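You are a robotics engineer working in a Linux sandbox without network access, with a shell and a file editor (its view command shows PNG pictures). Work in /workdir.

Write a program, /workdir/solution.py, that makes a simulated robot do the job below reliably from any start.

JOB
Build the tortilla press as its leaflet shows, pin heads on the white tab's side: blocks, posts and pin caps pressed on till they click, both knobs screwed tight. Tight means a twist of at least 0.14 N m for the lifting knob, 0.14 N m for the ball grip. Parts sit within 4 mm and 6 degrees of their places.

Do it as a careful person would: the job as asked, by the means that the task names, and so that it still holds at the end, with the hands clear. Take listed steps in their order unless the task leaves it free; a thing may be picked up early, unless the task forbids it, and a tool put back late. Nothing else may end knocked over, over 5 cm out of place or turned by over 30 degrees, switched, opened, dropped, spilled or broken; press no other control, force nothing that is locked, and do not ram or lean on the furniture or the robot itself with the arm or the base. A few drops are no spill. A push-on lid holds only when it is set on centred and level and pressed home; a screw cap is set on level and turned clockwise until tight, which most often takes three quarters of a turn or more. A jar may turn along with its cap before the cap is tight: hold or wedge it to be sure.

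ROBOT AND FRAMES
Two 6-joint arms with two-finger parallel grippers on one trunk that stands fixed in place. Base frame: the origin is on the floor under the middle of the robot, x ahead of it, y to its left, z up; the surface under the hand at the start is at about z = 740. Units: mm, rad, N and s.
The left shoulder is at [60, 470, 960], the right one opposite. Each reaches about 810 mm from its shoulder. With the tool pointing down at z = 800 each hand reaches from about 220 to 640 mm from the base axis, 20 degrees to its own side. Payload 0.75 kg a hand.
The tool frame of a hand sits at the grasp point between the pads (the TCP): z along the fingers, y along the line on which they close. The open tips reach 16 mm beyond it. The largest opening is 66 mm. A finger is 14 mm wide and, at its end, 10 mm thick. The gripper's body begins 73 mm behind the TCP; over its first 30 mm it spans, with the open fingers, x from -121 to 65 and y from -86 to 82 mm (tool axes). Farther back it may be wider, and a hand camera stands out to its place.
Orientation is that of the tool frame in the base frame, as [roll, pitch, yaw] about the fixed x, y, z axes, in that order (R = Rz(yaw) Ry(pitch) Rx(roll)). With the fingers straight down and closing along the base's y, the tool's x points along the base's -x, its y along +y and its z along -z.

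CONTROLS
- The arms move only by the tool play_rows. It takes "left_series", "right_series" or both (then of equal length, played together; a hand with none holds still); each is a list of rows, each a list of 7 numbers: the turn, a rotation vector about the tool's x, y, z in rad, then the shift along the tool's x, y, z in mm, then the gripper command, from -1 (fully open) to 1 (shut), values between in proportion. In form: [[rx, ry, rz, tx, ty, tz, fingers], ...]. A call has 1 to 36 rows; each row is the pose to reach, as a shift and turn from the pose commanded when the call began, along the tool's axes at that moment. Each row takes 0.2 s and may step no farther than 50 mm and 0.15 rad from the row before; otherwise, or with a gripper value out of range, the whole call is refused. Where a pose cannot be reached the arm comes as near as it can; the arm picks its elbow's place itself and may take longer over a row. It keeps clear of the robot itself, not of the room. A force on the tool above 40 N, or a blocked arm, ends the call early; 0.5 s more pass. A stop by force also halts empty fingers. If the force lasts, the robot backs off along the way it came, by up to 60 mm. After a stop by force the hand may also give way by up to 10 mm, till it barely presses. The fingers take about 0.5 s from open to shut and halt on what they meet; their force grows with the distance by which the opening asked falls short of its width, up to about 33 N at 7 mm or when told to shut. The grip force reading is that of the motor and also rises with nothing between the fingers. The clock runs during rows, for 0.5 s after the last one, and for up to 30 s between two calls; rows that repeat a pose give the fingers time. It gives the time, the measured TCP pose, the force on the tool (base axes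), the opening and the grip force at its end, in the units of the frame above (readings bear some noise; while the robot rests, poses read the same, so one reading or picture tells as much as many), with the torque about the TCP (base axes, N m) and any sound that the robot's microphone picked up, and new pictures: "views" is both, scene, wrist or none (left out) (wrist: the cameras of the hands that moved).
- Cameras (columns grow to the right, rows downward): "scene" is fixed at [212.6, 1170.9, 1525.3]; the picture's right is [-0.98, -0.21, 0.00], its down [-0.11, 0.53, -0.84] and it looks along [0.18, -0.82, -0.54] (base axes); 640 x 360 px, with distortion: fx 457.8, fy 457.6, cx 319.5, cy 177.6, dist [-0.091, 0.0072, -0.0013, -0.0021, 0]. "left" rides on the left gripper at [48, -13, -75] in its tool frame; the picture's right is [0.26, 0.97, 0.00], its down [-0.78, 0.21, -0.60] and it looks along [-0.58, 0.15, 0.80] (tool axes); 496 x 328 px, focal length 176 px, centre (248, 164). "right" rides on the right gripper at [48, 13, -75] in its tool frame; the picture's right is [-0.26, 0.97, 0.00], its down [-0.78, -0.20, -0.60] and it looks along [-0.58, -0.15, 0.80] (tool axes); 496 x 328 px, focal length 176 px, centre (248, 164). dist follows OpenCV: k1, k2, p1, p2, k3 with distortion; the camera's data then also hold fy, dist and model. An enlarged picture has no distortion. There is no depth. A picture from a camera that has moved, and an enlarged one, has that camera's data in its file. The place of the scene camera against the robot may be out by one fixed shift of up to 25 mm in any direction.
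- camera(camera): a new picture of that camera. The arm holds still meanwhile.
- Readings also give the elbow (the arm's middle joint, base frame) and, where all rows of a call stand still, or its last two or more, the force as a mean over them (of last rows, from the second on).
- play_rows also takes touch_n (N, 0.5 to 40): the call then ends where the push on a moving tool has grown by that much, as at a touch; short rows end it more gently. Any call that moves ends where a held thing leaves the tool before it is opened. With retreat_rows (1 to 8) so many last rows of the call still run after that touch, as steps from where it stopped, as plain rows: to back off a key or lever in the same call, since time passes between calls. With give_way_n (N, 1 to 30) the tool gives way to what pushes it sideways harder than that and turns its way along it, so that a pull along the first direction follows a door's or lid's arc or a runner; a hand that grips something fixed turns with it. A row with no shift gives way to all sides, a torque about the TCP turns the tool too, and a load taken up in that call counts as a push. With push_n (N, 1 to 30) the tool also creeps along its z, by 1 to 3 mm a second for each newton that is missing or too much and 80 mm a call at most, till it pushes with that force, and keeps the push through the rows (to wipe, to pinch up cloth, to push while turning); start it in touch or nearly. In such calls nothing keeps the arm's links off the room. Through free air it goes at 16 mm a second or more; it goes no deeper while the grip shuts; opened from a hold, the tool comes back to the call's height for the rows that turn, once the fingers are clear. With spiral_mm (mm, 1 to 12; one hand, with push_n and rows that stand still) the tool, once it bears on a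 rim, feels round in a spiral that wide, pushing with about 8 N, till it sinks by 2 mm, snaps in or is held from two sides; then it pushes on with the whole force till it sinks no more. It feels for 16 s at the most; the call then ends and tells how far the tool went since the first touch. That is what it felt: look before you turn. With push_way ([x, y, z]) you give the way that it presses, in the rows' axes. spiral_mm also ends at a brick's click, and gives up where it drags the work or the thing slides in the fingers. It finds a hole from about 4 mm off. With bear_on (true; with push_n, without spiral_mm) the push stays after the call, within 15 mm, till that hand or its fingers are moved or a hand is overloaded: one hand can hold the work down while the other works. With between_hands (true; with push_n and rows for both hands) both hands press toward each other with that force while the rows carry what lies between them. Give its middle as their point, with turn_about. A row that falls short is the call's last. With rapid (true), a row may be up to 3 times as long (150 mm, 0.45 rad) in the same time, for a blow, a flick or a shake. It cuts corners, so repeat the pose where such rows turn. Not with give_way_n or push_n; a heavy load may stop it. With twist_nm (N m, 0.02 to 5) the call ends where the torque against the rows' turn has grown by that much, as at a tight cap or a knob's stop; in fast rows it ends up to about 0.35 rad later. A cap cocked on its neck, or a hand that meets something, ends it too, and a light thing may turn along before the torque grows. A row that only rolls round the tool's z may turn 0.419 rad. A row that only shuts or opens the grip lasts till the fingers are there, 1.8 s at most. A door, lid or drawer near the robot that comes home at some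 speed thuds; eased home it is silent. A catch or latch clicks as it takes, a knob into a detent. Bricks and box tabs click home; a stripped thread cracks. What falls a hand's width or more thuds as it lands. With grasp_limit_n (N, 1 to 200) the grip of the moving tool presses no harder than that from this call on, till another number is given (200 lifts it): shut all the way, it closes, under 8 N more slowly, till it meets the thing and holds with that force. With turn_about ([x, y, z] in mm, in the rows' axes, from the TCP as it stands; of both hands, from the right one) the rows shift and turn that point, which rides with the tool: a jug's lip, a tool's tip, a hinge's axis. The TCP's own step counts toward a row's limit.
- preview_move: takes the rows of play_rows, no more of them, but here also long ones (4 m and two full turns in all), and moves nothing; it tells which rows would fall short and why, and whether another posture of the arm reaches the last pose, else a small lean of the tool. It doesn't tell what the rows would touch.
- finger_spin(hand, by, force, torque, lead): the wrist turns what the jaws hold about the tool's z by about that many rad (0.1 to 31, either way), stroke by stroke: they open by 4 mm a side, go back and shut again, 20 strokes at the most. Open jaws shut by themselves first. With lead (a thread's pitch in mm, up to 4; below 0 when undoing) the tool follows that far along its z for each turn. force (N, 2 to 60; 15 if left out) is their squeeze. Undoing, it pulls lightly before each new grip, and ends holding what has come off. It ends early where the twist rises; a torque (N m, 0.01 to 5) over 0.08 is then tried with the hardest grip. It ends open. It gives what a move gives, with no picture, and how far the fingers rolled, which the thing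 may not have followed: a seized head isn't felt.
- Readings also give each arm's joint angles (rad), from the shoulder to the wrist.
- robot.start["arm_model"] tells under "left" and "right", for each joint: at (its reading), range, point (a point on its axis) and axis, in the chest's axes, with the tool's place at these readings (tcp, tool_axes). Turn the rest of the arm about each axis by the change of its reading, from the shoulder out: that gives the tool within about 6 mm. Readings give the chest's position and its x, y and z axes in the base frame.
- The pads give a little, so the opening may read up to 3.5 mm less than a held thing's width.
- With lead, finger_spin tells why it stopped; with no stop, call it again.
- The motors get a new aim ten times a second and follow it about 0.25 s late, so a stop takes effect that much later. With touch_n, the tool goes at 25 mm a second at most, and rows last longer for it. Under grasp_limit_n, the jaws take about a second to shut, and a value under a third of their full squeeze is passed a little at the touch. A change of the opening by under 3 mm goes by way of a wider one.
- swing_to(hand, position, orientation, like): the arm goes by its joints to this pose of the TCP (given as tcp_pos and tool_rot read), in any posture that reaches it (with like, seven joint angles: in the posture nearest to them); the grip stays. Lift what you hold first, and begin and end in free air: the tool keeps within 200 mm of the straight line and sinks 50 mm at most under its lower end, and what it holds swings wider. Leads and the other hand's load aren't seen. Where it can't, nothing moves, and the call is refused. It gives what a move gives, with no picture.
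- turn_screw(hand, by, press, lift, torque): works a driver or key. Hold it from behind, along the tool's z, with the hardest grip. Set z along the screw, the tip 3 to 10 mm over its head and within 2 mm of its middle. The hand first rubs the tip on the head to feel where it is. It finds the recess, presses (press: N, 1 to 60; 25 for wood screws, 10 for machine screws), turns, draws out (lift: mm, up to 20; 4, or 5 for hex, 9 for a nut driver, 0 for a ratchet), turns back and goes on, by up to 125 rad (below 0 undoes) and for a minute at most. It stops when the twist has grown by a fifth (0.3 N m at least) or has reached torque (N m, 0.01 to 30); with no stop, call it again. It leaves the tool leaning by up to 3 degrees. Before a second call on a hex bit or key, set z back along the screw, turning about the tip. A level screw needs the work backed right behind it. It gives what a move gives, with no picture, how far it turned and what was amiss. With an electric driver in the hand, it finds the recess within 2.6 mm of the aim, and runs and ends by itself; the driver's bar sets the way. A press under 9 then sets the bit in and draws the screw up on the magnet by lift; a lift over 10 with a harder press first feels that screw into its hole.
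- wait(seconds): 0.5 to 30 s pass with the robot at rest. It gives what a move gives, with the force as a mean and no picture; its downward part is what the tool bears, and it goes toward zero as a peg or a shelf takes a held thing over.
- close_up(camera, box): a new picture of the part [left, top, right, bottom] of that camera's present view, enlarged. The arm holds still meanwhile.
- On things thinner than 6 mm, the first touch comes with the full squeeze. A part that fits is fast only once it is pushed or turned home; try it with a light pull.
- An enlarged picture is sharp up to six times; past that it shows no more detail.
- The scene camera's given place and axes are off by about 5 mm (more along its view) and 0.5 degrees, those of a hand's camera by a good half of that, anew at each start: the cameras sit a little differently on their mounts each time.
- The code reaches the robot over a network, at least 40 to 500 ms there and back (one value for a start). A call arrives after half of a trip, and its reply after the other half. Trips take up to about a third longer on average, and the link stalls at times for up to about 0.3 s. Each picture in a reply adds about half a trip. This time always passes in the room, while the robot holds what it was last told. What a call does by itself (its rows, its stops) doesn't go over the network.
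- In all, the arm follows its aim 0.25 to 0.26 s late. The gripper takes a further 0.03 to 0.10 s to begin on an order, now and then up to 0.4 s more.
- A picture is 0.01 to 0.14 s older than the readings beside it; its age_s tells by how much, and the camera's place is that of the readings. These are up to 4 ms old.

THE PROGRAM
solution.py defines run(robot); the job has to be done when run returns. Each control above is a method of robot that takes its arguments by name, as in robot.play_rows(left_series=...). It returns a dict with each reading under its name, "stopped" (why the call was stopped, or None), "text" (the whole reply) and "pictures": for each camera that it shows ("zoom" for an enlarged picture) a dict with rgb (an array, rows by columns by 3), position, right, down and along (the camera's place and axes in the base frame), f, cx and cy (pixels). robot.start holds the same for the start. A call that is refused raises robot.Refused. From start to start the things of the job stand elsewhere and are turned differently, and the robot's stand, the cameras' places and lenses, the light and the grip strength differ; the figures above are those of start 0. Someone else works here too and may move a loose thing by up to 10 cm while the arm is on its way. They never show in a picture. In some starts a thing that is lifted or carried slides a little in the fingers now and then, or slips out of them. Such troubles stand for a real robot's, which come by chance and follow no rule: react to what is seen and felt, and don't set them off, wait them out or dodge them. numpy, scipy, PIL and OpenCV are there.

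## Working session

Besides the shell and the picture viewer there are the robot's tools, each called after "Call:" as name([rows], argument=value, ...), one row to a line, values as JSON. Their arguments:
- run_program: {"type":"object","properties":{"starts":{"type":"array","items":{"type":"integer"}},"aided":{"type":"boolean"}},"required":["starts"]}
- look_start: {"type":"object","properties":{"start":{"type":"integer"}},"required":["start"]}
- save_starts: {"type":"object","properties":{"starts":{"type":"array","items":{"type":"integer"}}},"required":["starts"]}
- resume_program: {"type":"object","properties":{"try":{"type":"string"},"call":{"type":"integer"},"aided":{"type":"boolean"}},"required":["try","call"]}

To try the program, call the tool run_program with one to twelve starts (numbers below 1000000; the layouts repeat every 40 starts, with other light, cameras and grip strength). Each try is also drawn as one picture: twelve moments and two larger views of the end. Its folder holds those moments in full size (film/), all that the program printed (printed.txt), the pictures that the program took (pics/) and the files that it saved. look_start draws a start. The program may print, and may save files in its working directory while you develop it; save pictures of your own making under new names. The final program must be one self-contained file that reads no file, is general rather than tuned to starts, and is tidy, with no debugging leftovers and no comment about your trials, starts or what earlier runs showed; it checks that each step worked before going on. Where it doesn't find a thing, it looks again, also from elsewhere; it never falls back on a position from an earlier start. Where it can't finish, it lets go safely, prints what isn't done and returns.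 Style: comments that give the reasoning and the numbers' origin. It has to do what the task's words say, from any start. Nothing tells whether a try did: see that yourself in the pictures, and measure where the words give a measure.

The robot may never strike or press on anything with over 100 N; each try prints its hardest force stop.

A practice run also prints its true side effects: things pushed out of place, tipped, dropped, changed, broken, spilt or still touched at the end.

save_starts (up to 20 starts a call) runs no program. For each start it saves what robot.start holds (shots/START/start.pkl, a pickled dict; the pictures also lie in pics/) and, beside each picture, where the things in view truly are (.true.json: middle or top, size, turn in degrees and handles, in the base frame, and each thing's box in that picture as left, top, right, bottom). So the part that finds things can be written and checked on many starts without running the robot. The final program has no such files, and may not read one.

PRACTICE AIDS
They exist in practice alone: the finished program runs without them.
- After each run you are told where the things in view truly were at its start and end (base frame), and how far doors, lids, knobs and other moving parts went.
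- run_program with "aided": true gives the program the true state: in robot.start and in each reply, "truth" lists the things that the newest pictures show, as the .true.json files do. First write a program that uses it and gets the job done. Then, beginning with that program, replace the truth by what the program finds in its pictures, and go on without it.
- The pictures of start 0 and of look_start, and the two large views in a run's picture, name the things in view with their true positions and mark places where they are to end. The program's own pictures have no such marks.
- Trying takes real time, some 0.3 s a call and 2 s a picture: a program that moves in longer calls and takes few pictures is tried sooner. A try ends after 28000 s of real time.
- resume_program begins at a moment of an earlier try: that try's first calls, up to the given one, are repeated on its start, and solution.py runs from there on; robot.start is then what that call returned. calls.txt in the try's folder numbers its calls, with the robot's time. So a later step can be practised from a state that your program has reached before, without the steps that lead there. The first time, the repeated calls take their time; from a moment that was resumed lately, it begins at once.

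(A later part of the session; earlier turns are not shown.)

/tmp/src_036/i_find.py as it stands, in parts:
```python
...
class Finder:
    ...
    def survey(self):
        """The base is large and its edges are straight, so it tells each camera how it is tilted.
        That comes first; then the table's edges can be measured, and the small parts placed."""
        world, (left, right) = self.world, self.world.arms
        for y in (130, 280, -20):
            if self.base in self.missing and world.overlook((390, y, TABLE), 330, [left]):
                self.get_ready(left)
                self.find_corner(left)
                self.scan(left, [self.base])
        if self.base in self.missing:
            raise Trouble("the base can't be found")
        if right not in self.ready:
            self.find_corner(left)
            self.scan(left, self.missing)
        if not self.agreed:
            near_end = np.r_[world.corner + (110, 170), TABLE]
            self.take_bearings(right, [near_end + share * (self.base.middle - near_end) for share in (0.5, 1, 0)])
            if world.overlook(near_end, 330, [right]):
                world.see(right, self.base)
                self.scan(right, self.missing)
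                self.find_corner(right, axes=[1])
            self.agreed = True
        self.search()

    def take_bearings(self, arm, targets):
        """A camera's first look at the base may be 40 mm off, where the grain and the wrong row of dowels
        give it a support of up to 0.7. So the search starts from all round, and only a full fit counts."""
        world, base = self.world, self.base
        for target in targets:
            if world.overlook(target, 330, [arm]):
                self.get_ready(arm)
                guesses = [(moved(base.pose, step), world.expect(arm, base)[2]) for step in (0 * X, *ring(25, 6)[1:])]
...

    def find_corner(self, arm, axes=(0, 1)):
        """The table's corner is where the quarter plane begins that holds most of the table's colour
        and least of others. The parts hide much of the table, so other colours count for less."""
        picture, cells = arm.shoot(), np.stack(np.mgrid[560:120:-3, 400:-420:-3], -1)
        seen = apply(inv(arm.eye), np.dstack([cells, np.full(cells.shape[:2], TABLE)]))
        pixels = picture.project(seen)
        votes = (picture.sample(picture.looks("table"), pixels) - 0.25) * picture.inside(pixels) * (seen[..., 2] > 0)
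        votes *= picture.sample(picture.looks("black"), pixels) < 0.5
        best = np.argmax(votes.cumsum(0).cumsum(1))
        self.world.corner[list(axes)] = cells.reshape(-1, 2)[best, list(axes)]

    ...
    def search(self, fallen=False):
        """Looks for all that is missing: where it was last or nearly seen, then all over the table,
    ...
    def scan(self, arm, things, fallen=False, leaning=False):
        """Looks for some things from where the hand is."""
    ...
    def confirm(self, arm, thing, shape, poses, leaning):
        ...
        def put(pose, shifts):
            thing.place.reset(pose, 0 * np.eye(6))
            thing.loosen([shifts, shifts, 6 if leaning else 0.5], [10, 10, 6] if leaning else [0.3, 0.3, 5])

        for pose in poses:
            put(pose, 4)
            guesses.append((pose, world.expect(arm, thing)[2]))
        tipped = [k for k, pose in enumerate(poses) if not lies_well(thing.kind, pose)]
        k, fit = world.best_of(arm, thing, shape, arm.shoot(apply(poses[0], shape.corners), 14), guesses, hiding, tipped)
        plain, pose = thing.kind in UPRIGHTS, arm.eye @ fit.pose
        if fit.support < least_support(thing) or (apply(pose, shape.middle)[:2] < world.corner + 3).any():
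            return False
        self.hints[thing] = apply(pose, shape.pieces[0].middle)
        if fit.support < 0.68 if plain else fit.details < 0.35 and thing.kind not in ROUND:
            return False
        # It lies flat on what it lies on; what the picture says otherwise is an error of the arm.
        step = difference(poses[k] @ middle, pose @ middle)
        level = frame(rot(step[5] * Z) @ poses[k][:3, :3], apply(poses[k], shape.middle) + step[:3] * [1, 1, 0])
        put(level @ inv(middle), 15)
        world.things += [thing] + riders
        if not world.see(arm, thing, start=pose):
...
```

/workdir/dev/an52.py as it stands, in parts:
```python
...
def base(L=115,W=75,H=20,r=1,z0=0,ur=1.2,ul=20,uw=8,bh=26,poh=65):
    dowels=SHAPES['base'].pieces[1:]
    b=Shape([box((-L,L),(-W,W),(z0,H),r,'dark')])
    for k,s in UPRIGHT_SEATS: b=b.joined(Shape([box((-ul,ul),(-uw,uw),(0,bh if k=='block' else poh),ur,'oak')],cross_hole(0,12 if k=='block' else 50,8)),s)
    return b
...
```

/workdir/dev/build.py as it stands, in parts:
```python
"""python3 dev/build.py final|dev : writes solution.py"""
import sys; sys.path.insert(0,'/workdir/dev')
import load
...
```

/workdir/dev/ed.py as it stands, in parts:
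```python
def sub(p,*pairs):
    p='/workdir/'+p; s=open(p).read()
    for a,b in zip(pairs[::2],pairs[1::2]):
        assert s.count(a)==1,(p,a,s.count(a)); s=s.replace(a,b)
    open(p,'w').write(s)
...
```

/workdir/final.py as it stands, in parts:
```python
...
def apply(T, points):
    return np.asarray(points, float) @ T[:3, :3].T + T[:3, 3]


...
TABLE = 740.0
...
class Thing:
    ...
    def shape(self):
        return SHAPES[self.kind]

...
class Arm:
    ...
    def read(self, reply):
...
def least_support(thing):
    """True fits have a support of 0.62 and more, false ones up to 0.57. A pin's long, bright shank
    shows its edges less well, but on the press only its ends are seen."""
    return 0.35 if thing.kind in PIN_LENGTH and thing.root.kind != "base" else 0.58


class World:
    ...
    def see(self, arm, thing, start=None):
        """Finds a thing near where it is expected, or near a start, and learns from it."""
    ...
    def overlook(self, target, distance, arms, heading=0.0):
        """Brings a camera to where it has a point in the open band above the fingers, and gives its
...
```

```bash
cd /workdir; cat > /tmp/e1.py <<'EOF'
import sys; sys.path.insert(0,'/workdir/dev')
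from ed import *
p='/workdir/src/i_find.py'
sub(p,'''            self.take_bearings(right, [near_end + share * (self.base.middle - near_end) for share in (0.5, 1, 0)])
            if world.overlook(near_end, 330, [right]):
                world.see(right, self.base)
                self.scan(right, self.missing)
                self.find_corner(right, axes=[1])
            self.agreed = True
        self.search()
''','''            self.take_bearings(right, [near_end + share * (self.base.middle - near_end) for share in (0.5, 1, 0)])
            self.agreed = True
        # A picture may end before the table does, or dark parts may hide its edge. Both put the corner
        # too far in, so the camera follows it outwards till it stays put.
        for _ in range(4):
            corner = world.corner.copy()
            if world.overlook((*corner + (90, 170), TABLE), 330, [right]):
                world.see(right, self.base)
                self.find_corner(right)
                world.corner[0] = min(world.corner[0], corner[0])
                self.scan(right, self.missing)
            if (corner - world.corner).max() < 25:
                break
        self.search()
''')
sub(p,"def find_corner(self, arm, axes=(0, 1)):","def find_corner(self, arm):")
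sub(p,"self.world.corner[list(axes)] = cells.reshape(-1, 2)[best, list(axes)]","self.world.corner[:] = cells.reshape(-1, 2)[best]")
sub(p,'''        if fit.support < least_support(thing) or (apply(pose, shape.middle)[:2] < world.corner + 3).any():
            return False
''','''        # The leaflet, which stands 450 mm from the table's edge, has pictures of the parts.
        inward = apply(pose, shape.middle)[:2] - world.corner
        if fit.support < least_support(thing) or inward.min() < 3 or inward[0] > 450:
            return False
''')
EOF
python3 /tmp/e1.py; cat src/e_arm.py; cat dev/build.py dev/header.txt
```

```text
# ----------------------------------------------------------------------------------------------
# The arms
# ----------------------------------------------------------------------------------------------
# Lengths from the robot's arm model: shoulder to elbow, elbow to wrist, wrist to TCP.
UPPER_ARM, FOREARM, WRIST = np.array([59.55, 0.0, 300.0]), 300.0, 199.8
JOINTS = [0, 1, 3, 4, 5, 6]          # the readings' third angle is always 0
# Measured in free motion: how far each joint gives way (rad for each N m).
GIVE = np.array([14, 8, 7, 17, 17, 65]) / 1000
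OPEN, EMPTY = 66.0, 2.5              # the thinnest thing to hold, a pin's shank, reads 4.5 mm or more
# The robot's own stand reaches this far ahead and this high (probed with preview_move, plus 12 mm).
STAND = (180.0, 858.0)
HAND_CORNERS = np.vstack([piece.corners for piece in HAND_BODY])


class Trouble(Exception):
    """A step didn't work out; it may be tried again. lost is a thing that has to be looked for."""

    def __init__(self, what, lost=None):
        super().__init__(what)
        self.lost = lost


def about_y(angle):
    c, s = np.cos(angle), np.sin(angle)
    return np.array([[c, 0, s], [0, 1, 0], [-s, 0, c]])


def about_z(angle):
    c, s = np.cos(angle), np.sin(angle)
    return np.array([[c, -s, 0], [s, c, 0], [0, 0, 1]])


class Posture:
    def __init__(self, arm, q):
        waist = about_z(-arm.sign * q[0])
        self.upper = waist @ about_y(q[1])
        self.fore = waist @ about_y(q[1] + q[2])
        rolled = self.fore @ about_z(-arm.sign * q[3])
        R = rolled @ about_y(q[4]) @ about_z(-arm.sign * q[5])
        self.elbow = arm.shoulder + self.upper @ UPPER_ARM
        self.wrist = self.elbow + FOREARM * self.fore[:, 2]
        self.tool = frame(R, self.wrist + WRIST * R[:, 2])
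        self.axes = np.array([-arm.sign * Z, waist[:, 1], waist[:, 1], -arm.sign * self.fore[:, 2],
                              rolled[:, 1], -arm.sign * R[:, 2]])
        self.pivots = np.array([arm.shoulder] * 2 + [self.elbow] + [self.wrist] * 3)

    def rates(self, point):
        """The shift of a point on the hand, and the hand's turn, for a turn of each joint."""
        return np.vstack([np.cross(self.axes, point - self.pivots).T, self.axes.T])

    def torques(self, point, force, torque=(0, 0, 0)):
        return self.rates(point).T @ np.r_[np.asarray(force) / 1000, torque]

    def sag(self):
        """How far each command must lie from its joint to bear the arm's weight (fitted to the
        readings in many postures)."""
        links = np.array([self.upper[:, 2], self.fore[:, 2], self.tool[:3, 2]])
        weights = [[0, 0, 0], [15.5, 12, 3.8], [0, 9.5, 2.4], [0, 0, 7], [0, 0, 6], [0, 0, 0]]
        return np.sum(self.axes @ np.cross(links, Z).T * weights, 1) / 1000

    def friction(self):
        """How far each joint trails its command as it moves; the shoulder does so more under load."""
        return np.array([3, 7.7 + 340 * abs(self.sag()[1]), 7.5, 3, 3.5, 3]) / 1000


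class Arm:
    """Joint angles here are always those that the motors read; poses are the true ones, as far
    as the pictures have told the difference."""

    def __init__(self, link, belief, corner, side, start):
        self.link, self.corner, self.side, self.sign = link, corner, side, 1 if side == "left" else -1
        self.shoulder = np.round(start["chest position"]) + (60, 470 * self.sign, 0)
        self.q, self.opening = None, OPEN
        # The part in the fingers, the same if the arm bears it, how it was taken, what it rode on
        # before, and the seat that it is bound for.
        self.held = self.load = self.hold = self.taken_from = self.fitting = None
        self.zero = Offset(belief, np.zeros(6), np.diag(np.array([1, 1, 1, 2.5, 2.5, 2.5]) * DEG) ** 2)
        self.flex = Offset(belief, [0, -0.42, -0.44, 0, 0, 0], np.diag([0, 0.25, 0.27, 0.6, 0.5, 0]) ** 2)
        self.drift = Offset(belief, np.zeros(6), spread_of(0.8, 0.25))
        self.read(start)
        self.lens = Picture(start["pictures"][side])
        self.tint = np.zeros(2)
        self.read_mount = inv(Posture(self, self.q).tool) @ self.lens.read
        self.mount = Offset(belief, self.read_mount, spread_of(2.5, 0.3))
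        self.command, self.ways, self.trims = self.felt_command, np.ones(6, int), np.zeros((2, 6))
        self.rests, self.setbacks = 1, []

    # Where the arm is
    def angles(self, tool):
        """The joint angles that give a pose (or each of an array of them), with the elbow up and the
        wrist bent down. Out of reach, the elbow's angle says so by being straight."""
        x, y, z = np.moveaxis(tool[..., :3, 3] - WRIST * tool[..., :3, 2] - self.shoulder, -1, 0)
        upper, out = np.linalg.norm(UPPER_ARM), np.hypot(x, y)
        bend = np.arccos(np.clip((out ** 2 + z ** 2 - upper ** 2 - FOREARM ** 2) / (2 * upper * FOREARM), -1, 1))
        lean = np.arctan2(out, z) - np.arctan2(FOREARM * np.sin(bend), upper + FOREARM * np.cos(bend))
        crank, heading = np.arctan2(UPPER_ARM[0], UPPER_ARM[2]), np.arctan2(y, x)
        c, s, cos, sin = np.cos(heading), np.sin(heading), np.cos(lean + bend), np.sin(lean + bend)
        fore = np.stack([c * cos, s * cos, -sin, -s, c, 0 * c, c * sin, s * sin, cos], -1)
        R = fore.reshape(x.shape + (3, 3)) @ tool[..., :3, :3]
        return np.stack([-self.sign * heading, lean - crank, bend + crank,
                         -self.sign * np.arctan2(R[..., 1, 2], R[..., 0, 2]), np.arccos(np.clip(R[..., 2, 2], -1, 1)),
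                         -self.sign * np.arctan2(R[..., 2, 1], -R[..., 2, 0])], -1)

    def sag(self, q, force=(0, 0, 0)):
        """As Posture.sag, with the load's weight and a force that the TCP exerts."""
        posture, weight = Posture(self, q), WEIGHTS.get(self.load.kind, 0) if self.load else 0
        return posture.sag() + GIVE * posture.torques(posture.tool[:3, 3], force + weight * Z)

    def true_posture(self, q):
        return Posture(self, q + self.zero.value + self.flex.value * self.sag(q))

    def pose_at(self, q):
        return nudged(self.true_posture(q).tool, self.drift.value)

    def solve(self, tool):
        q = self.angles(tool @ inv(nudged(np.eye(4), self.drift.value))) - self.zero.value
        return q - self.flex.value * self.sag(q)

    def effort(self, tool):
        """How awkward a pose is: 0 is easy, infinite is out of reach. Near a straight elbow or wrist
        the joints must go far for a small step of the hand, and friction spoils the aim. The other
        limits lie just inside the joints' ranges. Where things went wrong more than once, it counts too."""
        _, lean, elbow, twist, bend, roll = np.moveaxis(self.angles(tool) - self.zero.value, -1, 0)
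        room = np.stack([1.19 - lean, elbow - 0.42, 1.9 - abs(twist), bend - 0.2, 2.1 - bend, 2.95 - abs(roll)], -1)
        cost = np.clip(1 - room / [0.08, 0.55, 1.0, 0.4, 0.2, 0.3], 0, 1) ** 2 @ [1, 3, 1, 1, 1, 1]
        alike = sum(np.exp(-(((tool - pose)[..., :3, :] / (0.4, 0.4, 0.4, 70)) ** 2).sum((-1, -2))) for pose in self.setbacks)
        cost += 2.5 * np.maximum(alike - 1, 0)
        x, z = (tool[..., k, :3] @ HAND_CORNERS.T + tool[..., k, 3:] for k in (0, 2))
        free = (tool[..., 0, 3] > 205) & ((x > STAND[0]) | (z > STAND[1])).all(-1)
        return np.where(free & self.has_room(tool) & (room.min(-1) > 0), cost, np.inf)[()]

    def has_room(self, tool, slack=0.0):
        """Whether the hand's body keeps clear of the leaflet and of the next kit on the table. The
        leaflet stands behind all parts, over 400 mm from the table's edge, and leans back by 27
        degrees. The next kit begins 780 mm from the table's end and is up to 80 mm high."""
        x, y, z = (tool[..., k, :3] @ HAND_CORNERS.T + tool[..., k, 3:] for k in range(3))
        leaflet = np.maximum(tool[..., 0, 3:], self.corner[0] + 375) + 30 + 0.45 * (z - TABLE)
        return ((x < leaflet + slack) & ((y < self.corner[1] + 790) | (z > TABLE + 88 - slack))).all(-1)

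    def raised(self, pose, height):
        """A pose lifted to a height, and drawn in if that is out of reach."""
        if height > pose[2, 3]:
            pose = moved(pose, (height - pose[2, 3]) * Z)
            for _ in range(12):
                if self.angles(pose)[2] < 0.45:
                    pose = moved(pose, 8 * unit((self.shoulder - pose[:3, 3]) * [1, 1, 0]))
        return pose

    @property
    def pose(self):
        return self.pose_at(self.q)

    @property
    def eye(self):
        return self.pose @ self.mount.value

    def known(self):
        posture = self.true_posture(self.q)
        rates = np.kron(np.eye(2), posture.tool[:3, :3].T) @ posture.rates(posture.tool[:3, 3])
        return self.pose, rates @ self.zero.rates + rates * self.sag(self.q) @ self.flex.rates + self.drift.rates

    def known_eye(self):
        return self.mount.upon(*self.known())

    def read(self, reply):
        def value(name):
            return reply[f"{self.side}_{name}"]

        roll, pitch, yaw = value("tool_rot")
        tool = frame(rot(yaw * Z) @ rot(pitch * Y) @ rot(roll * X), value("tcp_pos"))
        self.arrive(self.angles(tool))
        self.gap = value("finger_gap")
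        self.force = np.array(reply.get(f"{self.side}_mean force", value("wrist_force")), float)
        self.twist = -float(np.dot(value("torque"), tool[:3, 2]))
        # The forces are reckoned from the motors, so they tell how far off the command lies.
        posture = Posture(self, self.q)
        self.strain = GIVE * posture.torques(posture.wrist, self.force, value("torque"))
        self.felt_command = Posture(self, self.q + posture.sag() - self.strain).tool

    def arrive(self, q):
        """The error that the joints' zeros and flex don't explain changes over about 150 mm."""
        if self.q is not None:
            way = difference(Posture(self, self.q).tool, Posture(self, q).tool)
            keep = np.exp(-(np.linalg.norm(way[:3]) + 150 * np.linalg.norm(way[3:])) / 150)
            self.drift.value *= keep
            self.drift.loosen((1 - keep ** 2) * spread_of(0.8, 0.25), keep)
        self.q = q

    # Moving
    def lead(self, q, force=(0, 0, 0)):
        """The joints' commands that bring them to these angles, with a force at the TCP. Each is
        led by its friction in the way that it is going, and by what has been learnt about that way."""
        return q + self.sag(q, force) + (2 * self.ways - 1) * Posture(self, q).friction() + self.trims[self.ways, range(6)]

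    def commands(self, path, forces=itertools.repeat((0, 0, 0))):
        poses, before = [], self.q
        for q, force in zip(path, forces):
            self.ways, before = np.where(np.abs(q - before) > 0.0004, q > before, self.ways), q
            poses.append(Posture(self, self.lead(q, force)).tool)
        return poses

    def rows(self, poses):
        """The poses, with more put in wherever a step is longer than a row may be."""
        steps, before = [], self.command
        for pose in poses:
            way = own_difference(before, pose)
            limit = 0.41 if np.abs(way[:5]).max() < 1e-6 else 0.145
            count = int(max(np.linalg.norm(way[:3]) / 48, np.linalg.norm(way[3:]) / limit)) + 1
            steps += [between(before, pose, (k + 1) / count) for k in range(count)]
            before = pose
        return steps

    def series(self, poses):
        ways = [own_difference(self.command, pose) for pose in poses]
        return [[*map(float, way[3:]), *map(float, way[:3]), float(1 - 2 * self.opening / OPEN)] for way in ways]

    def play(self, poses, **options):
        """Goes through commanded poses."""
        while poses:
            poses = self.rows(poses)
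            now, poses = poses[:36], poses[36:]
            self.link.play({self: now}, **options)

    def follow(self, path):
        self.play(self.commands(path))

    def take_stock(self):
        """Rows count from the pose last commanded, which the robot doesn't tell. The forces show it
        within 2 mm at each rest, so it is the mean of those, begun anew after a stop."""
        self.rests += 1
        self.command = between(self.command, self.felt_command, max(1 / self.rests, 0.15))

    def line(self, goal, speed=150.0, ease=True, start=None):
        """Joint angles for a straight way to a pose, slow at its end; speed in mm a second."""
        start = self.pose if start is None else start
        way = difference(start, goal)
        length = max(np.linalg.norm(way[:3]), 200 * np.linalg.norm(way[3:]), 1e-6)
        left, step = [0.0], 1.5 if ease else speed / 5
        while left[-1] + step < length:
            left.append(left[-1] + step)
            step = min(2 * step, speed / 5)
        return [self.solve(between(goal, start, rest / length)) for rest in left[::-1]]

    def miss(self, goal, point):
        """How far a point of the hand (in its own axes) is from where the goal has it, and the turn."""
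        return difference(self.pose @ shift(*point), goal @ shift(*point))

    def close_in(self, goal, way, within, point=(0, 0, 0), tries=8):
        """Brings a point of the hand within so many mm of a goal, from which it will go on along a way.
        The joints stick and slip by 2 to 4 mrad, so small corrections fail. But a slow run-up
        from the same side ends in much the same place each time, and that can be trimmed."""
        q = self.solve(goal)
        back = self.solve(moved(goal, -3 * way)) - q
        self.ways = np.where(np.abs(back) > 0.0005, back < 0, self.ways)
        back -= (2 * self.ways - 1) * (2 * Posture(self, q).friction() + 0.009)
        trims, before = self.trims.copy(), np.inf
        for count in range(tries):
            aim = self.lead(q)
            self.play([Posture(self, aim + share * back).tool for share in (0.6, 1, 0.7, 0.4, 0.2, 0.1, 0, 0)])
            miss = self.miss(goal, point)
            along, far = miss[:3] @ way, np.linalg.norm(miss[:3])
            # Friction alone shows as up to 20 N, and a miss that is its doing shrinks when it is trimmed.
            if np.linalg.norm(self.force) > 27 or count > 1 and far > max(5, 0.8 * before):
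                self.trims = trims
                raise Trouble("something is in the hand's way")
            self.learn(q, 0.35 if count else 0.7)
            before = far
            if max(np.linalg.norm(miss[:3] - along * way), abs(along) / 2.5, 40 * np.linalg.norm(miss[3:])) < within:
                return

    def learn(self, q, share):
        """The joints should have come to these angles. Most of the miss holds for either way."""
        step = share * np.clip(q - self.q, -0.02, 0.02)
        self.trims += 0.75 * step
        self.trims[self.ways, range(6)] += 0.25 * step

    def glide(self, goal, speed=60.0):
        """Straight on to a pose. Joints that have hardly any way to go are left as they stick."""
        path = self.line(goal, speed)
        way = path[-1] - self.solve(frame(goal[:3, :3], self.pose[:3, 3]))
        way = np.where(np.abs(path[-1] - self.q) > 0.02, path[-1] - self.q, way)
        self.ways = np.where(np.abs(way) > 0.008, way > 0, self.ways)
        self.play([Posture(self, self.lead(q)).tool for q in path + path[-1:]])

    def creep(self, goal, way, point=(0, 0, 0)):
        """Inches along a way to a goal that is a few mm off. The aim begins short of it, and moves on
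        till the readings show that a point of the hand is there."""
        step = self.solve(moved(goal, 3 * way)) - self.q
        self.ways = np.where(np.abs(step) > 0.002, step > 0, self.ways)
        for ahead in np.arange(-1.2, 3, 0.8):
            if self.miss(goal, point)[:3] @ way < 0.6:
                return
            path = self.line(moved(goal, ahead * way), 15)
            self.play([Posture(self, self.lead(q)).tool for q in path + path[-1:]])

    def leaning(self, goal, force, yielding=False):
        """Commands that lean on what holds the hand at a goal. They are worked out joint by joint,
        so that the force has no part that would shove the work sideways. A yielding hand only
        stands against the force: it is not helped over its own friction, and goes by the force read."""
        q, now = self.solve(goal), self.angles(self.command)
        aim = q + self.sag(q, force) + now - self.angles(self.felt_command) if yielding else self.lead(q, force)
        return [Posture(self, q).tool for q in np.linspace(now, aim, 6)[[1, 2, 3, 4, 5, 5, 5]]]

    def set_fingers(self, opening, rows=2, **options):
        self.opening = float(np.clip(opening, 0, OPEN))
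        self.play([self.command] * rows, **options)

    # Looking
    def shoot(self, points=None, margin=0.0, finest=0.2):
        """A picture of these points of the room with a margin round them, or of the whole view.
        It is not enlarged beyond finest mm to a pixel."""
        size = np.array([self.lens.width, self.lens.height], float)
        middle, share = size / 2, 1.0
        if points is not None:
            seen = apply(inv(self.eye), points)
            pixels, depth = self.lens.project(seen), np.maximum(seen[:, 2:], 30)
            room = 1.2 * margin * self.lens.f / depth
            low, high = np.clip((pixels - room).min(0), 0, size), np.clip((pixels + room).max(0), 0, size)
            share = np.clip(max(*(high - low) / size, finest * self.lens.f / np.median(depth)), 1 / 6, 1)
            middle = np.clip((low + high) / 2, share * size / 2, size - share * size / 2)
        return self.enlarge(middle - share * size / 2, share)

    def enlarge(self, corner, share):
        size = np.array([self.lens.width, self.lens.height], float)
        corners = np.r_[corner, corner + share * size].clip(0, np.r_[size, size])
        reply = self.link.call("close_up", camera=self.side, box=[float(v) for v in corners])
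        picture = Picture(reply["pictures"]["zoom"], self.tint)
        self.arrive(self.angles(picture.read @ inv(self.read_mount)))
        return picture


class Link:
    """Calls the robot and hands the readings to both arms. It also keeps count of the sounds:
    a part snaps as it clicks home, and pops if it comes loose again."""

    def __init__(self, robot):
        self.robot, self.arms, self.reply = robot, [], robot.start
        # All snaps; snaps less pops, and the most that this has come to; whether a thread has cracked.
        self.snaps, self.clicks, self.most, self.cracked = 0, 0, 0, False

    def call(self, control, **arguments):
        try:
            self.reply = getattr(self.robot, control)(**arguments)
        except self.robot.Refused as refusal:
            raise Trouble(f"the robot refused: {refusal}") from None
        sounds = " ".join(line for line in self.reply["text"].splitlines() if line.startswith("heard"))
        for sound in re.findall("snap|pop", sounds):
            self.snaps += sound == "snap"
            self.clicks += 1 if sound == "snap" else -1
            self.most = max(self.most, self.clicks)
        self.cracked |= "crack" in sounds
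        if "clock" in self.reply:
            for arm in self.arms:
                arm.read(self.reply)
        return self.reply

    def play(self, moves, **options):
        """One call of rows, for one arm or both."""
        series = {f"{arm.side}_series": arm.series(poses) for arm, poses in moves.items()}
        stopped = self.call("play_rows", **series, **options)["stopped"]
        for arm, poses in moves.items():
            # After a stop the robot holds the arm where it is, so the command lies above it by the sag.
            arm.command = Posture(arm, arm.q + Posture(arm, arm.q).sag()).tool if stopped else poses[-1]
            arm.rests *= not stopped
        for arm in self.arms:
            if arm.held and arm.gap < EMPTY:
                part = arm.held
                part.ride_on(None if arm.load else arm.taken_from)
                arm.held = arm.load = None
                raise Trouble(f"the {part.kind} slipped out of the fingers", lost=part)
        if stopped:
            raise Trouble(f"the arm was stopped: {stopped}")
"""python3 dev/build.py final|dev : writes solution.py"""
import sys; sys.path.insert(0,'/workdir/dev')
import load
DRIVER='''import sys; sys.path.insert(0,'/workdir/dev')
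from harness import *
import prog
def run(robot):
    trace_all()
    try: prog.run(Proxy(robot))
    except BaseException: log(traceback.format_exc()); raise
    finally: finish()
'''
final=open('/workdir/dev/header.txt').read()+load.source()
open('/workdir/final.py','w').write(final)
open('/workdir/solution.py','w').write(final if sys.argv[1]=='final' else DRIVER)
"""Builds the tortilla press with two soft arms and the cameras on their hands.

The steps, in the leaflet's order:
  1. find the base and all parts          6. screw the lifting knob tight
  2. press on two blocks and two posts    7. lay the lever between the posts
  3. lay the disc in                      8. push the short pin in from the tab's side
  4. lay the plate on                     9. press a cap onto each pin
  5. push the long pin in, tab's side    10. screw the ball grip tight

The fits have about 1 mm of play, but the hands truly lie several mm and degrees from where they are
read. So each part is a model whose edges are fitted to close pictures, and one filter keeps the poses
of the parts together with the errors of the arms and cameras. A part is always lined up by pictures
that show both it and its seat. Each step is checked by a click, a twist or a picture; one that fails
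frees the hands, looks for whatever has moved, and is tried again.
"""Traceback (most recent call last):
  File "/tmp/e1.py", line 4, in <module>
    sub(p,'''            self.take_bearings(right, [near_end + share * (self.base.middle - near_end) for share in (0.5, 1, 0)])
    ~~~^^^^^^^^^^^^^^^^^^^^^^^^^^^^^^^^^^^^^^^^^^^^^^^^^^^^^^^^^^^^^^^^^^^^^^^^^^^^^^^^^^^^^^^^^^^^^^^^^^^^^^^^^^^^^^^^^^^^^^^^
                if world.overlook(near_end, 330, [right]):
                ^^^^^^^^^^^^^^^^^^^^^^^^^^^^^^^^^^^^^^^^^^
    ...<18 lines>...
            self.search()
            ^^^^^^^^^^^^^
    ''')
    ^^^^
  File "/workdir/dev/ed.py", line 2, in sub
    p='/workdir/'+p; s=open(p).read()
                       ~~~~^^^
FileNotFoundError: [Errno 2] No such file or directory: '/workdir//workdir/src/i_find.py'
```

```bash
cd /workdir; sed -i "s#p='/workdir/src/i_find.py'#p='src/i_find.py'#" /tmp/e1.py; python3 - <<'EOF'
s=open('/tmp/e1.py').read()
s=s.replace("""                self.find_corner(right)
                world.corner[0] = min(world.corner[0], corner[0])
                self.scan(right, self.missing)
""","""                self.scan(right, self.missing)
                self.find_corner(right)
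                world.corner[0] = min(world.corner[0], corner[0])
""")
open('/tmp/e1.py','w').write(s)
EOF
python3 /tmp/e1.py; sed -n 124,190p src/i_find.py; cat dev/mock.py | head -80
```

```text
        # The arms that have seen their own fingers, and whether both have seen the base.
        self.ready, self.agreed = [], False

    def survey(self):
        """The base is large and its edges are straight, so it tells each camera how it is tilted.
        That comes first; then the table's edges can be measured, and the small parts placed."""
        world, (left, right) = self.world, self.world.arms
        for y in (130, 280, -20):
            if self.base in self.missing and world.overlook((390, y, TABLE), 330, [left]):
                self.get_ready(left)
                self.find_corner(left)
                self.scan(left, [self.base])
        if self.base in self.missing:
            raise Trouble("the base can't be found")
        if right not in self.ready:
            self.find_corner(left)
            self.scan(left, self.missing)
        if not self.agreed:
            near_end = np.r_[world.corner + (110, 170), TABLE]
            self.take_bearings(right, [near_end + share * (self.base.middle - near_end) for share in (0.5, 1, 0)])
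            self.agreed = True
        # A picture may end before the table does, or dark parts may hide its edge. Both put the corner
        # too far in, so the camera follows it outwards till it stays put.
        for _ in range(4):
            corner = world.corner.copy()
            if world.overlook((*corner + (90, 170), TABLE), 330, [right]):
                world.see(right, self.base)
                self.scan(right, self.missing)
                self.find_corner(right)
                world.corner[0] = min(world.corner[0], corner[0])
            if (corner - world.corner).max() < 25:
                break
        self.search()

    def take_bearings(self, arm, targets):
        """A camera's first look at the base may be 40 mm off, where the grain and the wrong row of dowels
        give it a support of up to 0.7. So the search starts from all round, and only a full fit counts."""
        world, base = self.world, self.base
        for target in targets:
            if world.overlook(target, 330, [arm]):
                self.get_ready(arm)
                guesses = [(moved(base.pose, step), world.expect(arm, base)[2]) for step in (0 * X, *ring(25, 6)[1:])]
                _, fit = world.best_of(arm, base, base.shape, world.frame_up(arm, base), guesses)
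                if fit.support > 0.76 and fit.details > 0.5 and world.see(arm, base, start=arm.eye @ fit.pose):
                    return
        raise Trouble(f"the {arm.side} camera doesn't find the base", lost=base)

    def get_ready(self, arm):
        if arm not in self.ready:
            arm.tint = table_tint(arm.shoot().rgb)
            self.world.find_fingers(arm)
            self.ready.append(arm)

    def find_corner(self, arm):
        """The table's corner is where the quarter plane begins that holds most of the table's colour
        and least of others. The parts hide much of the table, so other colours count for less."""
        picture, cells = arm.shoot(), np.stack(np.mgrid[560:120:-3, 400:-420:-3], -1)
        seen = apply(inv(arm.eye), np.dstack([cells, np.full(cells.shape[:2], TABLE)]))
        pixels = picture.project(seen)
        votes = (picture.sample(picture.looks("table"), pixels) - 0.25) * picture.inside(pixels) * (seen[..., 2] > 0)
        votes *= picture.sample(picture.looks("black"), pixels) < 0.5
        best = np.argmax(votes.cumsum(0).cumsum(1))
        self.world.corner[:] = cells.reshape(-1, 2)[best]

    def lose(self, thing):
        """A thing is not where it was; it takes along what rides on it."""
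        thing.ride_on(None)
"""A kinematic stand-in for the robot, with perfect sight: finds slips of the pen and planning failures."""
import sys; sys.path.insert(0,'/workdir/dev')
from harness import *
from prog import *
from scipy.spatial.transform import Rotation
class Refused(Exception): pass
class Mock:
    Refused=Refused
    def __init__(s,n): s.start=pickle.load(open(f'/workdir/shots/{n}/start.pkl','rb')); s.r={k:v for k,v in s.start.items() if k!='pictures'}; s.cmd={}; s.done=set(); s.turned=0; s.width=0
    def play_rows(s,**k):
        r=dict(s.r,text='',stopped=None)
        for a in S.world.arms:
            rows=k.get(a.side+'_series')
            if not rows: continue
            assert len(rows)<=36; R=np.array([[0]*6+[0]]+rows)
            T=[nudged(a.command,np.r_[x[3:6],x[:3]]) for x in R]
            for A,B in zip(T,T[1:]):
                d=own_difference(A,B); assert np.linalg.norm(d[:3])<=50 and (np.linalg.norm(d[3:])<=.15 or np.abs(d[:5]).max()<1e-4 and abs(d[5])<.419),d
            c=a.angles(T[-1]); q=c-a.sag(c); q=c-a.sag(q)-(2*a.ways-1)*Posture(a,q).friction()
            if 'slide' in [x.name for x in traceback.extract_stack()] and sum('series' in x for x in k)==2: q=a.last_path[-1]
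            t=Posture(a,q).tool
            for x in T:
                c=a.angles(x)
                if c[2]<.25 or abs(c[5])>3.1 or abs(c[3])>2.05 or c[4]>2.2: log('OUT OF REACH',a.side,x[:3,3],c); break
            r[a.side+'_tcp_pos']=t[:3,3]; r[a.side+'_tool_rot']=Rotation.from_matrix(t[:3,:3]).as_euler('xyz')
            names=[x.name for x in traceback.extract_stack()]
            r[a.side+'_finger_gap']=a.opening if a.opening else (S.width-.5 if a.held or 'grasp' in names or 'screw' in names or 'centre' in names else 0)
            r[a.side+'_torque']=[0,0,0]; r[a.side+'_wrist_force']=[0,0,0]
            if 'screw' in names:
                if S.screwing.turned>6.28*THREADS[S.screwing.kind]: r[a.side+'_torque']=[0,0,.3]
            f=a.fitting
            if f and f.part not in s.done and a.held is f.part and (f.part.kind in('block','post') and f.short()<2 or sum('series' in x for x in k)==2): s.done.add(f.part); r['text']='heard: snap'
        r['clock']=s.r['clock']+.2*len(next(v for x,v in k.items() if 'series' in x))+.6; s.r=r; return r
    def close_up(s,camera,box): return dict(pictures=dict(zoom=s.start['pictures'][camera]),text='')
if __name__=='__main__':
    World.see=lambda *a,**k:True; World.find_fingers=lambda *a:True
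    def survey(J): cheat(J,n); a=J.world.arms[1]; a.tint=table_tint(a.shoot().rgb); J.finder.find_corner(a); relocate(J); print('corner',J.world.corner,'base',J.base.pose[:2,3]); J.surveyed=True
    def relocate(J):
        if ':' in name:
            d=np.array(eval(name.split(':')[1]))-J.world.corner; J.world.corner[:]+=d
            for t in J.world.things:
                if t.holder is None: t.place.value=moved(t.place.value,np.r_[d,0])
    Job.survey=survey; trace_all()
    g=Hands.come_down
    def come_down(self,*a): S.width=a[-1]; return g(self,*a)
    Hands.come_down=come_down
    cm=Arm.commands
    def commands(self,path,*a): self.last_path=path; return cm(self,path,*a)
    Arm.commands=commands
    h=Hands.screw
    def screw(self,part): S.screwing=part; return h(self,part)
    Hands.screw=screw
    os.makedirs('/tmp/mock',exist_ok=True)
    for name in sys.argv[1:]:
        n=int(name.split(':')[0])
        S.truth={}; S.world=None; S.n=0; S.log=open(f'/tmp/mock/{name}.txt','w',buffering=1); t=time.time()
        try: run(Proxy(Mock(n))); print(name,S.n,round(S.clock),'cpu',round(time.time()-t),flush=True)
        except Exception: print(n); traceback.print_exc(limit=-5)
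```

```bash
cd /workdir; for s in 20 22 23 25 27 29; do echo "=== $s"; grep -n 'pop\|#### \|SLIDE' runs/036_start$s/trace.txt | cut -c1-150 | sed -n '8,60p'; done
```

```text
=== 20
244: 203  279.3 #### step disc
273: 229  323.5 #### step plate
309: 260  366.9 #### step pin plate
422: 349  514.3 #### step knob knob plate
570: 478  760.7 #### step lever
606: 508  801.0 #### step pin lever
710: 582  913.7 #### step cap
906: 614  999.0  SLIDE to [434.5 127.3] -41.2 via [404.5 117.3] [('left', array([-127.,  -58.,   22.]), array([ 0.,  0., -1.]), np.float64(0.0)), ('ri
945: 639 1048.8 #### step pin lever
976: 655 1069.9 #### step cap
1044: 710 1169.7    > play_rows {} heard: snap, pop
1087: 733 1204.5 #### step cap
1181: 822 1360.1 #### step knob ball lever
1402: 991 1673.4 #### step finish
=== 22
255: 219  260.5 #### step pin plate
365: 297  375.8 #### step knob knob plate
524: 436  623.5 #### step lever
560: 468  662.1 #### step pin lever
633: 515  728.1 #### step cap
783: 515  728.1  SLIDE to [401.9 106.7] -43.9 via [391.9 116.7] [('left', array([-127.,   58.,   22.]), array([ 0.,  0., -1.]), np.float64(0.0)), ('ri
800: 528  778.3    > play_rows {} heard: pop
806: 531  785.9 #### TROUBLE Trouble('the press has slipped from between the hands') slide:385 < slide_press:430 < cap:444
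945: 604  872.4 #### step cap
1014: 654  961.6 #### step cap
1083: 707 1059.0 #### step knob ball lever
1155: 765 1146.6    > play_rows {'grasp_limit_n': 8.0} heard: pop, pop
1380: 926 1404.0 #### step finish
=== 23
257: 224  388.2 #### step pin plate
348: 287  502.7 #### step knob knob plate
502: 419  802.1 #### step lever
537: 445  848.8 #### step pin lever
638: 526  997.9 #### step cap
784: 526  997.9  SLIDE to [401.  100.3] -57.6 via [376.  110.3] [('left', array([-127.,  -58.,   22.]), array([ 0.,  0., -1.]), np.float64(0.0)), ('ri
823: 551 1077.8 #### step pin lever
856: 569 1115.1 #### step cap
934: 630 1244.1   > play_rows {} heard: pop
975: 651 1279.4 #### step cap
1044: 702 1402.2 #### step knob ball lever
1292: 893 1810.9 #### step finish
=== 25
279: 243  314.1 #### step pin plate
348: 289  376.0 #### step knob knob plate
519: 436  635.4 #### step lever
558: 469  677.8 #### step pin lever
604: 509  737.6    > play_rows {} heard: pop
667: 542  783.3 #### step pin lever
676: 548  797.7    > play_rows {} heard: pop
976: 700  948.7 #### step pin lever
1007: 716  972.4 #### step cap
1089: 767 1076.6 #### step cap
1251: 784 1116.5  SLIDE to [391.  153.2] 136.5 via [386.  193.2] [('left', array([129., -49.,  23.]), array([-0.23,  0.41, -0.88]), np.float64(0.2)), 
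1289: 810 1169.6 #### step cap
1357: 863 1255.9 #### step knob ball lever
1597:1054 1556.5 #### step finish
=== 27
216: 182  265.4 #### step disc
245: 209  313.1 #### step plate
293: 253  385.2 #### step pin plate
403: 319  511.6 #### step knob knob plate
557: 453  778.4 #### step lever
607: 497  845.3 #### step pin lever
714: 582  983.0 #### step cap
887: 600 1047.2  SLIDE to [427.8 148.9] -36.4 via [427.8 158.9] [('left', array([-127.,  -58.,   22.]), array([ 0.,  0., -1.]), np.float64(0.0)), ('ri
926: 626 1100.0 #### step pin lever
957: 643 1124.3 #### step cap
1019: 699 1248.0    > play_rows {} heard: snap, pop, pop
1084: 734 1305.0 #### step cap
1162: 804 1447.8 #### step knob ball lever
1214: 845 1514.0    > play_rows {'grasp_limit_n': 8.0} heard: pop, pop
1437:1008 1824.4 #### step finish
=== 29
255: 230  296.1 #### step pin plate
365: 308  415.5 #### step knob knob plate
516: 437  653.0 #### step lever
552: 471  698.8 #### step pin lever
645: 534  785.3 #### step cap
732: 588  916.9 #### step cap
907: 607  982.7  SLIDE to [396.7 121.8] -51.1 via [411.7 171.8] [('left', array([-127.,   58.,   22.]), array([ 0.,  0., -1.]), np.float64(0.0)), ('ri
927: 624 1020.6    > play_rows {} heard: pop
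1047: 690 1123.2 #### step cap
1118: 750 1240.7 #### step knob ball lever
1348: 930 1549.8 #### step finish
```

```bash
cd /workdir; for s in 20 21 22 23 24 25 27 28 29; do echo "=== $s"; grep 'heard\|#### ' runs/036_start$s/trace.txt | sed -e 's/  */ /g' | awk '{ if ($3=="####") {printf "\n%s %s %s %s: ", $1,$5,$6,$7} else {s=$0; sub(/.*heard: /,"",s); printf "[%s %s] ", $1, s} }' | grep '\[' | cut -c1-200; echo; done
```

```text
=== 20
64 upright 0 : [85 snap] 
103 upright 1 : [153 snap] 
155 upright 2 : [177 snap] 
179 upright 3 : [201 snap] 
655 cap  : [710 snap, pop] [727 snap] 
733 cap  : [817 snap] 

=== 21
86 upright 0 : [126 snap] 
128 upright 1 : [158 snap] 
160 upright 2 : [180 snap] 
182 upright 3 : [204 snap] 
569 cap  : [614 snap] 
662 cap  : [717 snap] 

=== 22
59 upright 0 : [79 snap] 
81 upright 1 : [101 snap] 
103 upright 2 : [131 snap] 
133 upright 3 : [155 snap] 
515 cap  : [528 pop] 
531 Trouble('the press has: [597 snap] 
604 cap  : [649 snap] 
654 cap  : [702 snap] 
707 knob ball lever: [765 pop, pop] [858 snap] [869 snap] 

=== 23
80 upright 0 : [101 snap] 
103 upright 1 : [123 snap] 
125 upright 2 : [147 snap] 
149 upright 3 : [169 snap] 
569 cap  : [628 snap] [630 pop] [645 snap] 
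651 cap  : [697 snap] 

=== 24
67 upright 0 : [107 snap] 
109 upright 1 : [148 snap] 
150 upright 2 : [172 snap] 
174 upright 3 : [197 snap] 
583 cap  : [629 snap] 
745 cap  : [771 snap | stops so far: 1] 

=== 25
62 upright 0 : [84 snap] 
86 upright 1 : [126 snap] 
128 upright 2 : [148 snap] 
150 upright 3 : [172 snap] 
469 pin lever : [509 pop] [536 snap] 
542 pin lever : [548 pop] [694 snap] 
716 cap  : [762 snap] 
810 cap  : [858 snap] 

=== 27
61 upright 0 : [82 snap] 
84 upright 1 : [110 snap] 
112 upright 2 : [133 snap] 
159 upright 3 : [180 snap] 
643 cap  : [699 snap, pop, pop] [716 snap] [728 snap] 
734 cap  : [799 snap] 
804 knob ball lever: [845 pop, pop] [937 snap] [949 snap] 

=== 28
62 upright 0 : [82 snap] 
84 upright 1 : [104 snap] 
106 upright 2 : [126 snap] 
128 upright 3 : [149 snap] 
470 cap  : [531 snap] 
626 cap  : [701 snap] 

=== 29
61 upright 0 : [81 snap] 
83 upright 1 : [114 snap] 
116 upright 2 : [136 snap] 
138 upright 3 : [160 snap] 
534 cap  : [583 snap] 
588 cap  : [624 pop] [684 snap] 
690 cap  : [745 snap] 
```

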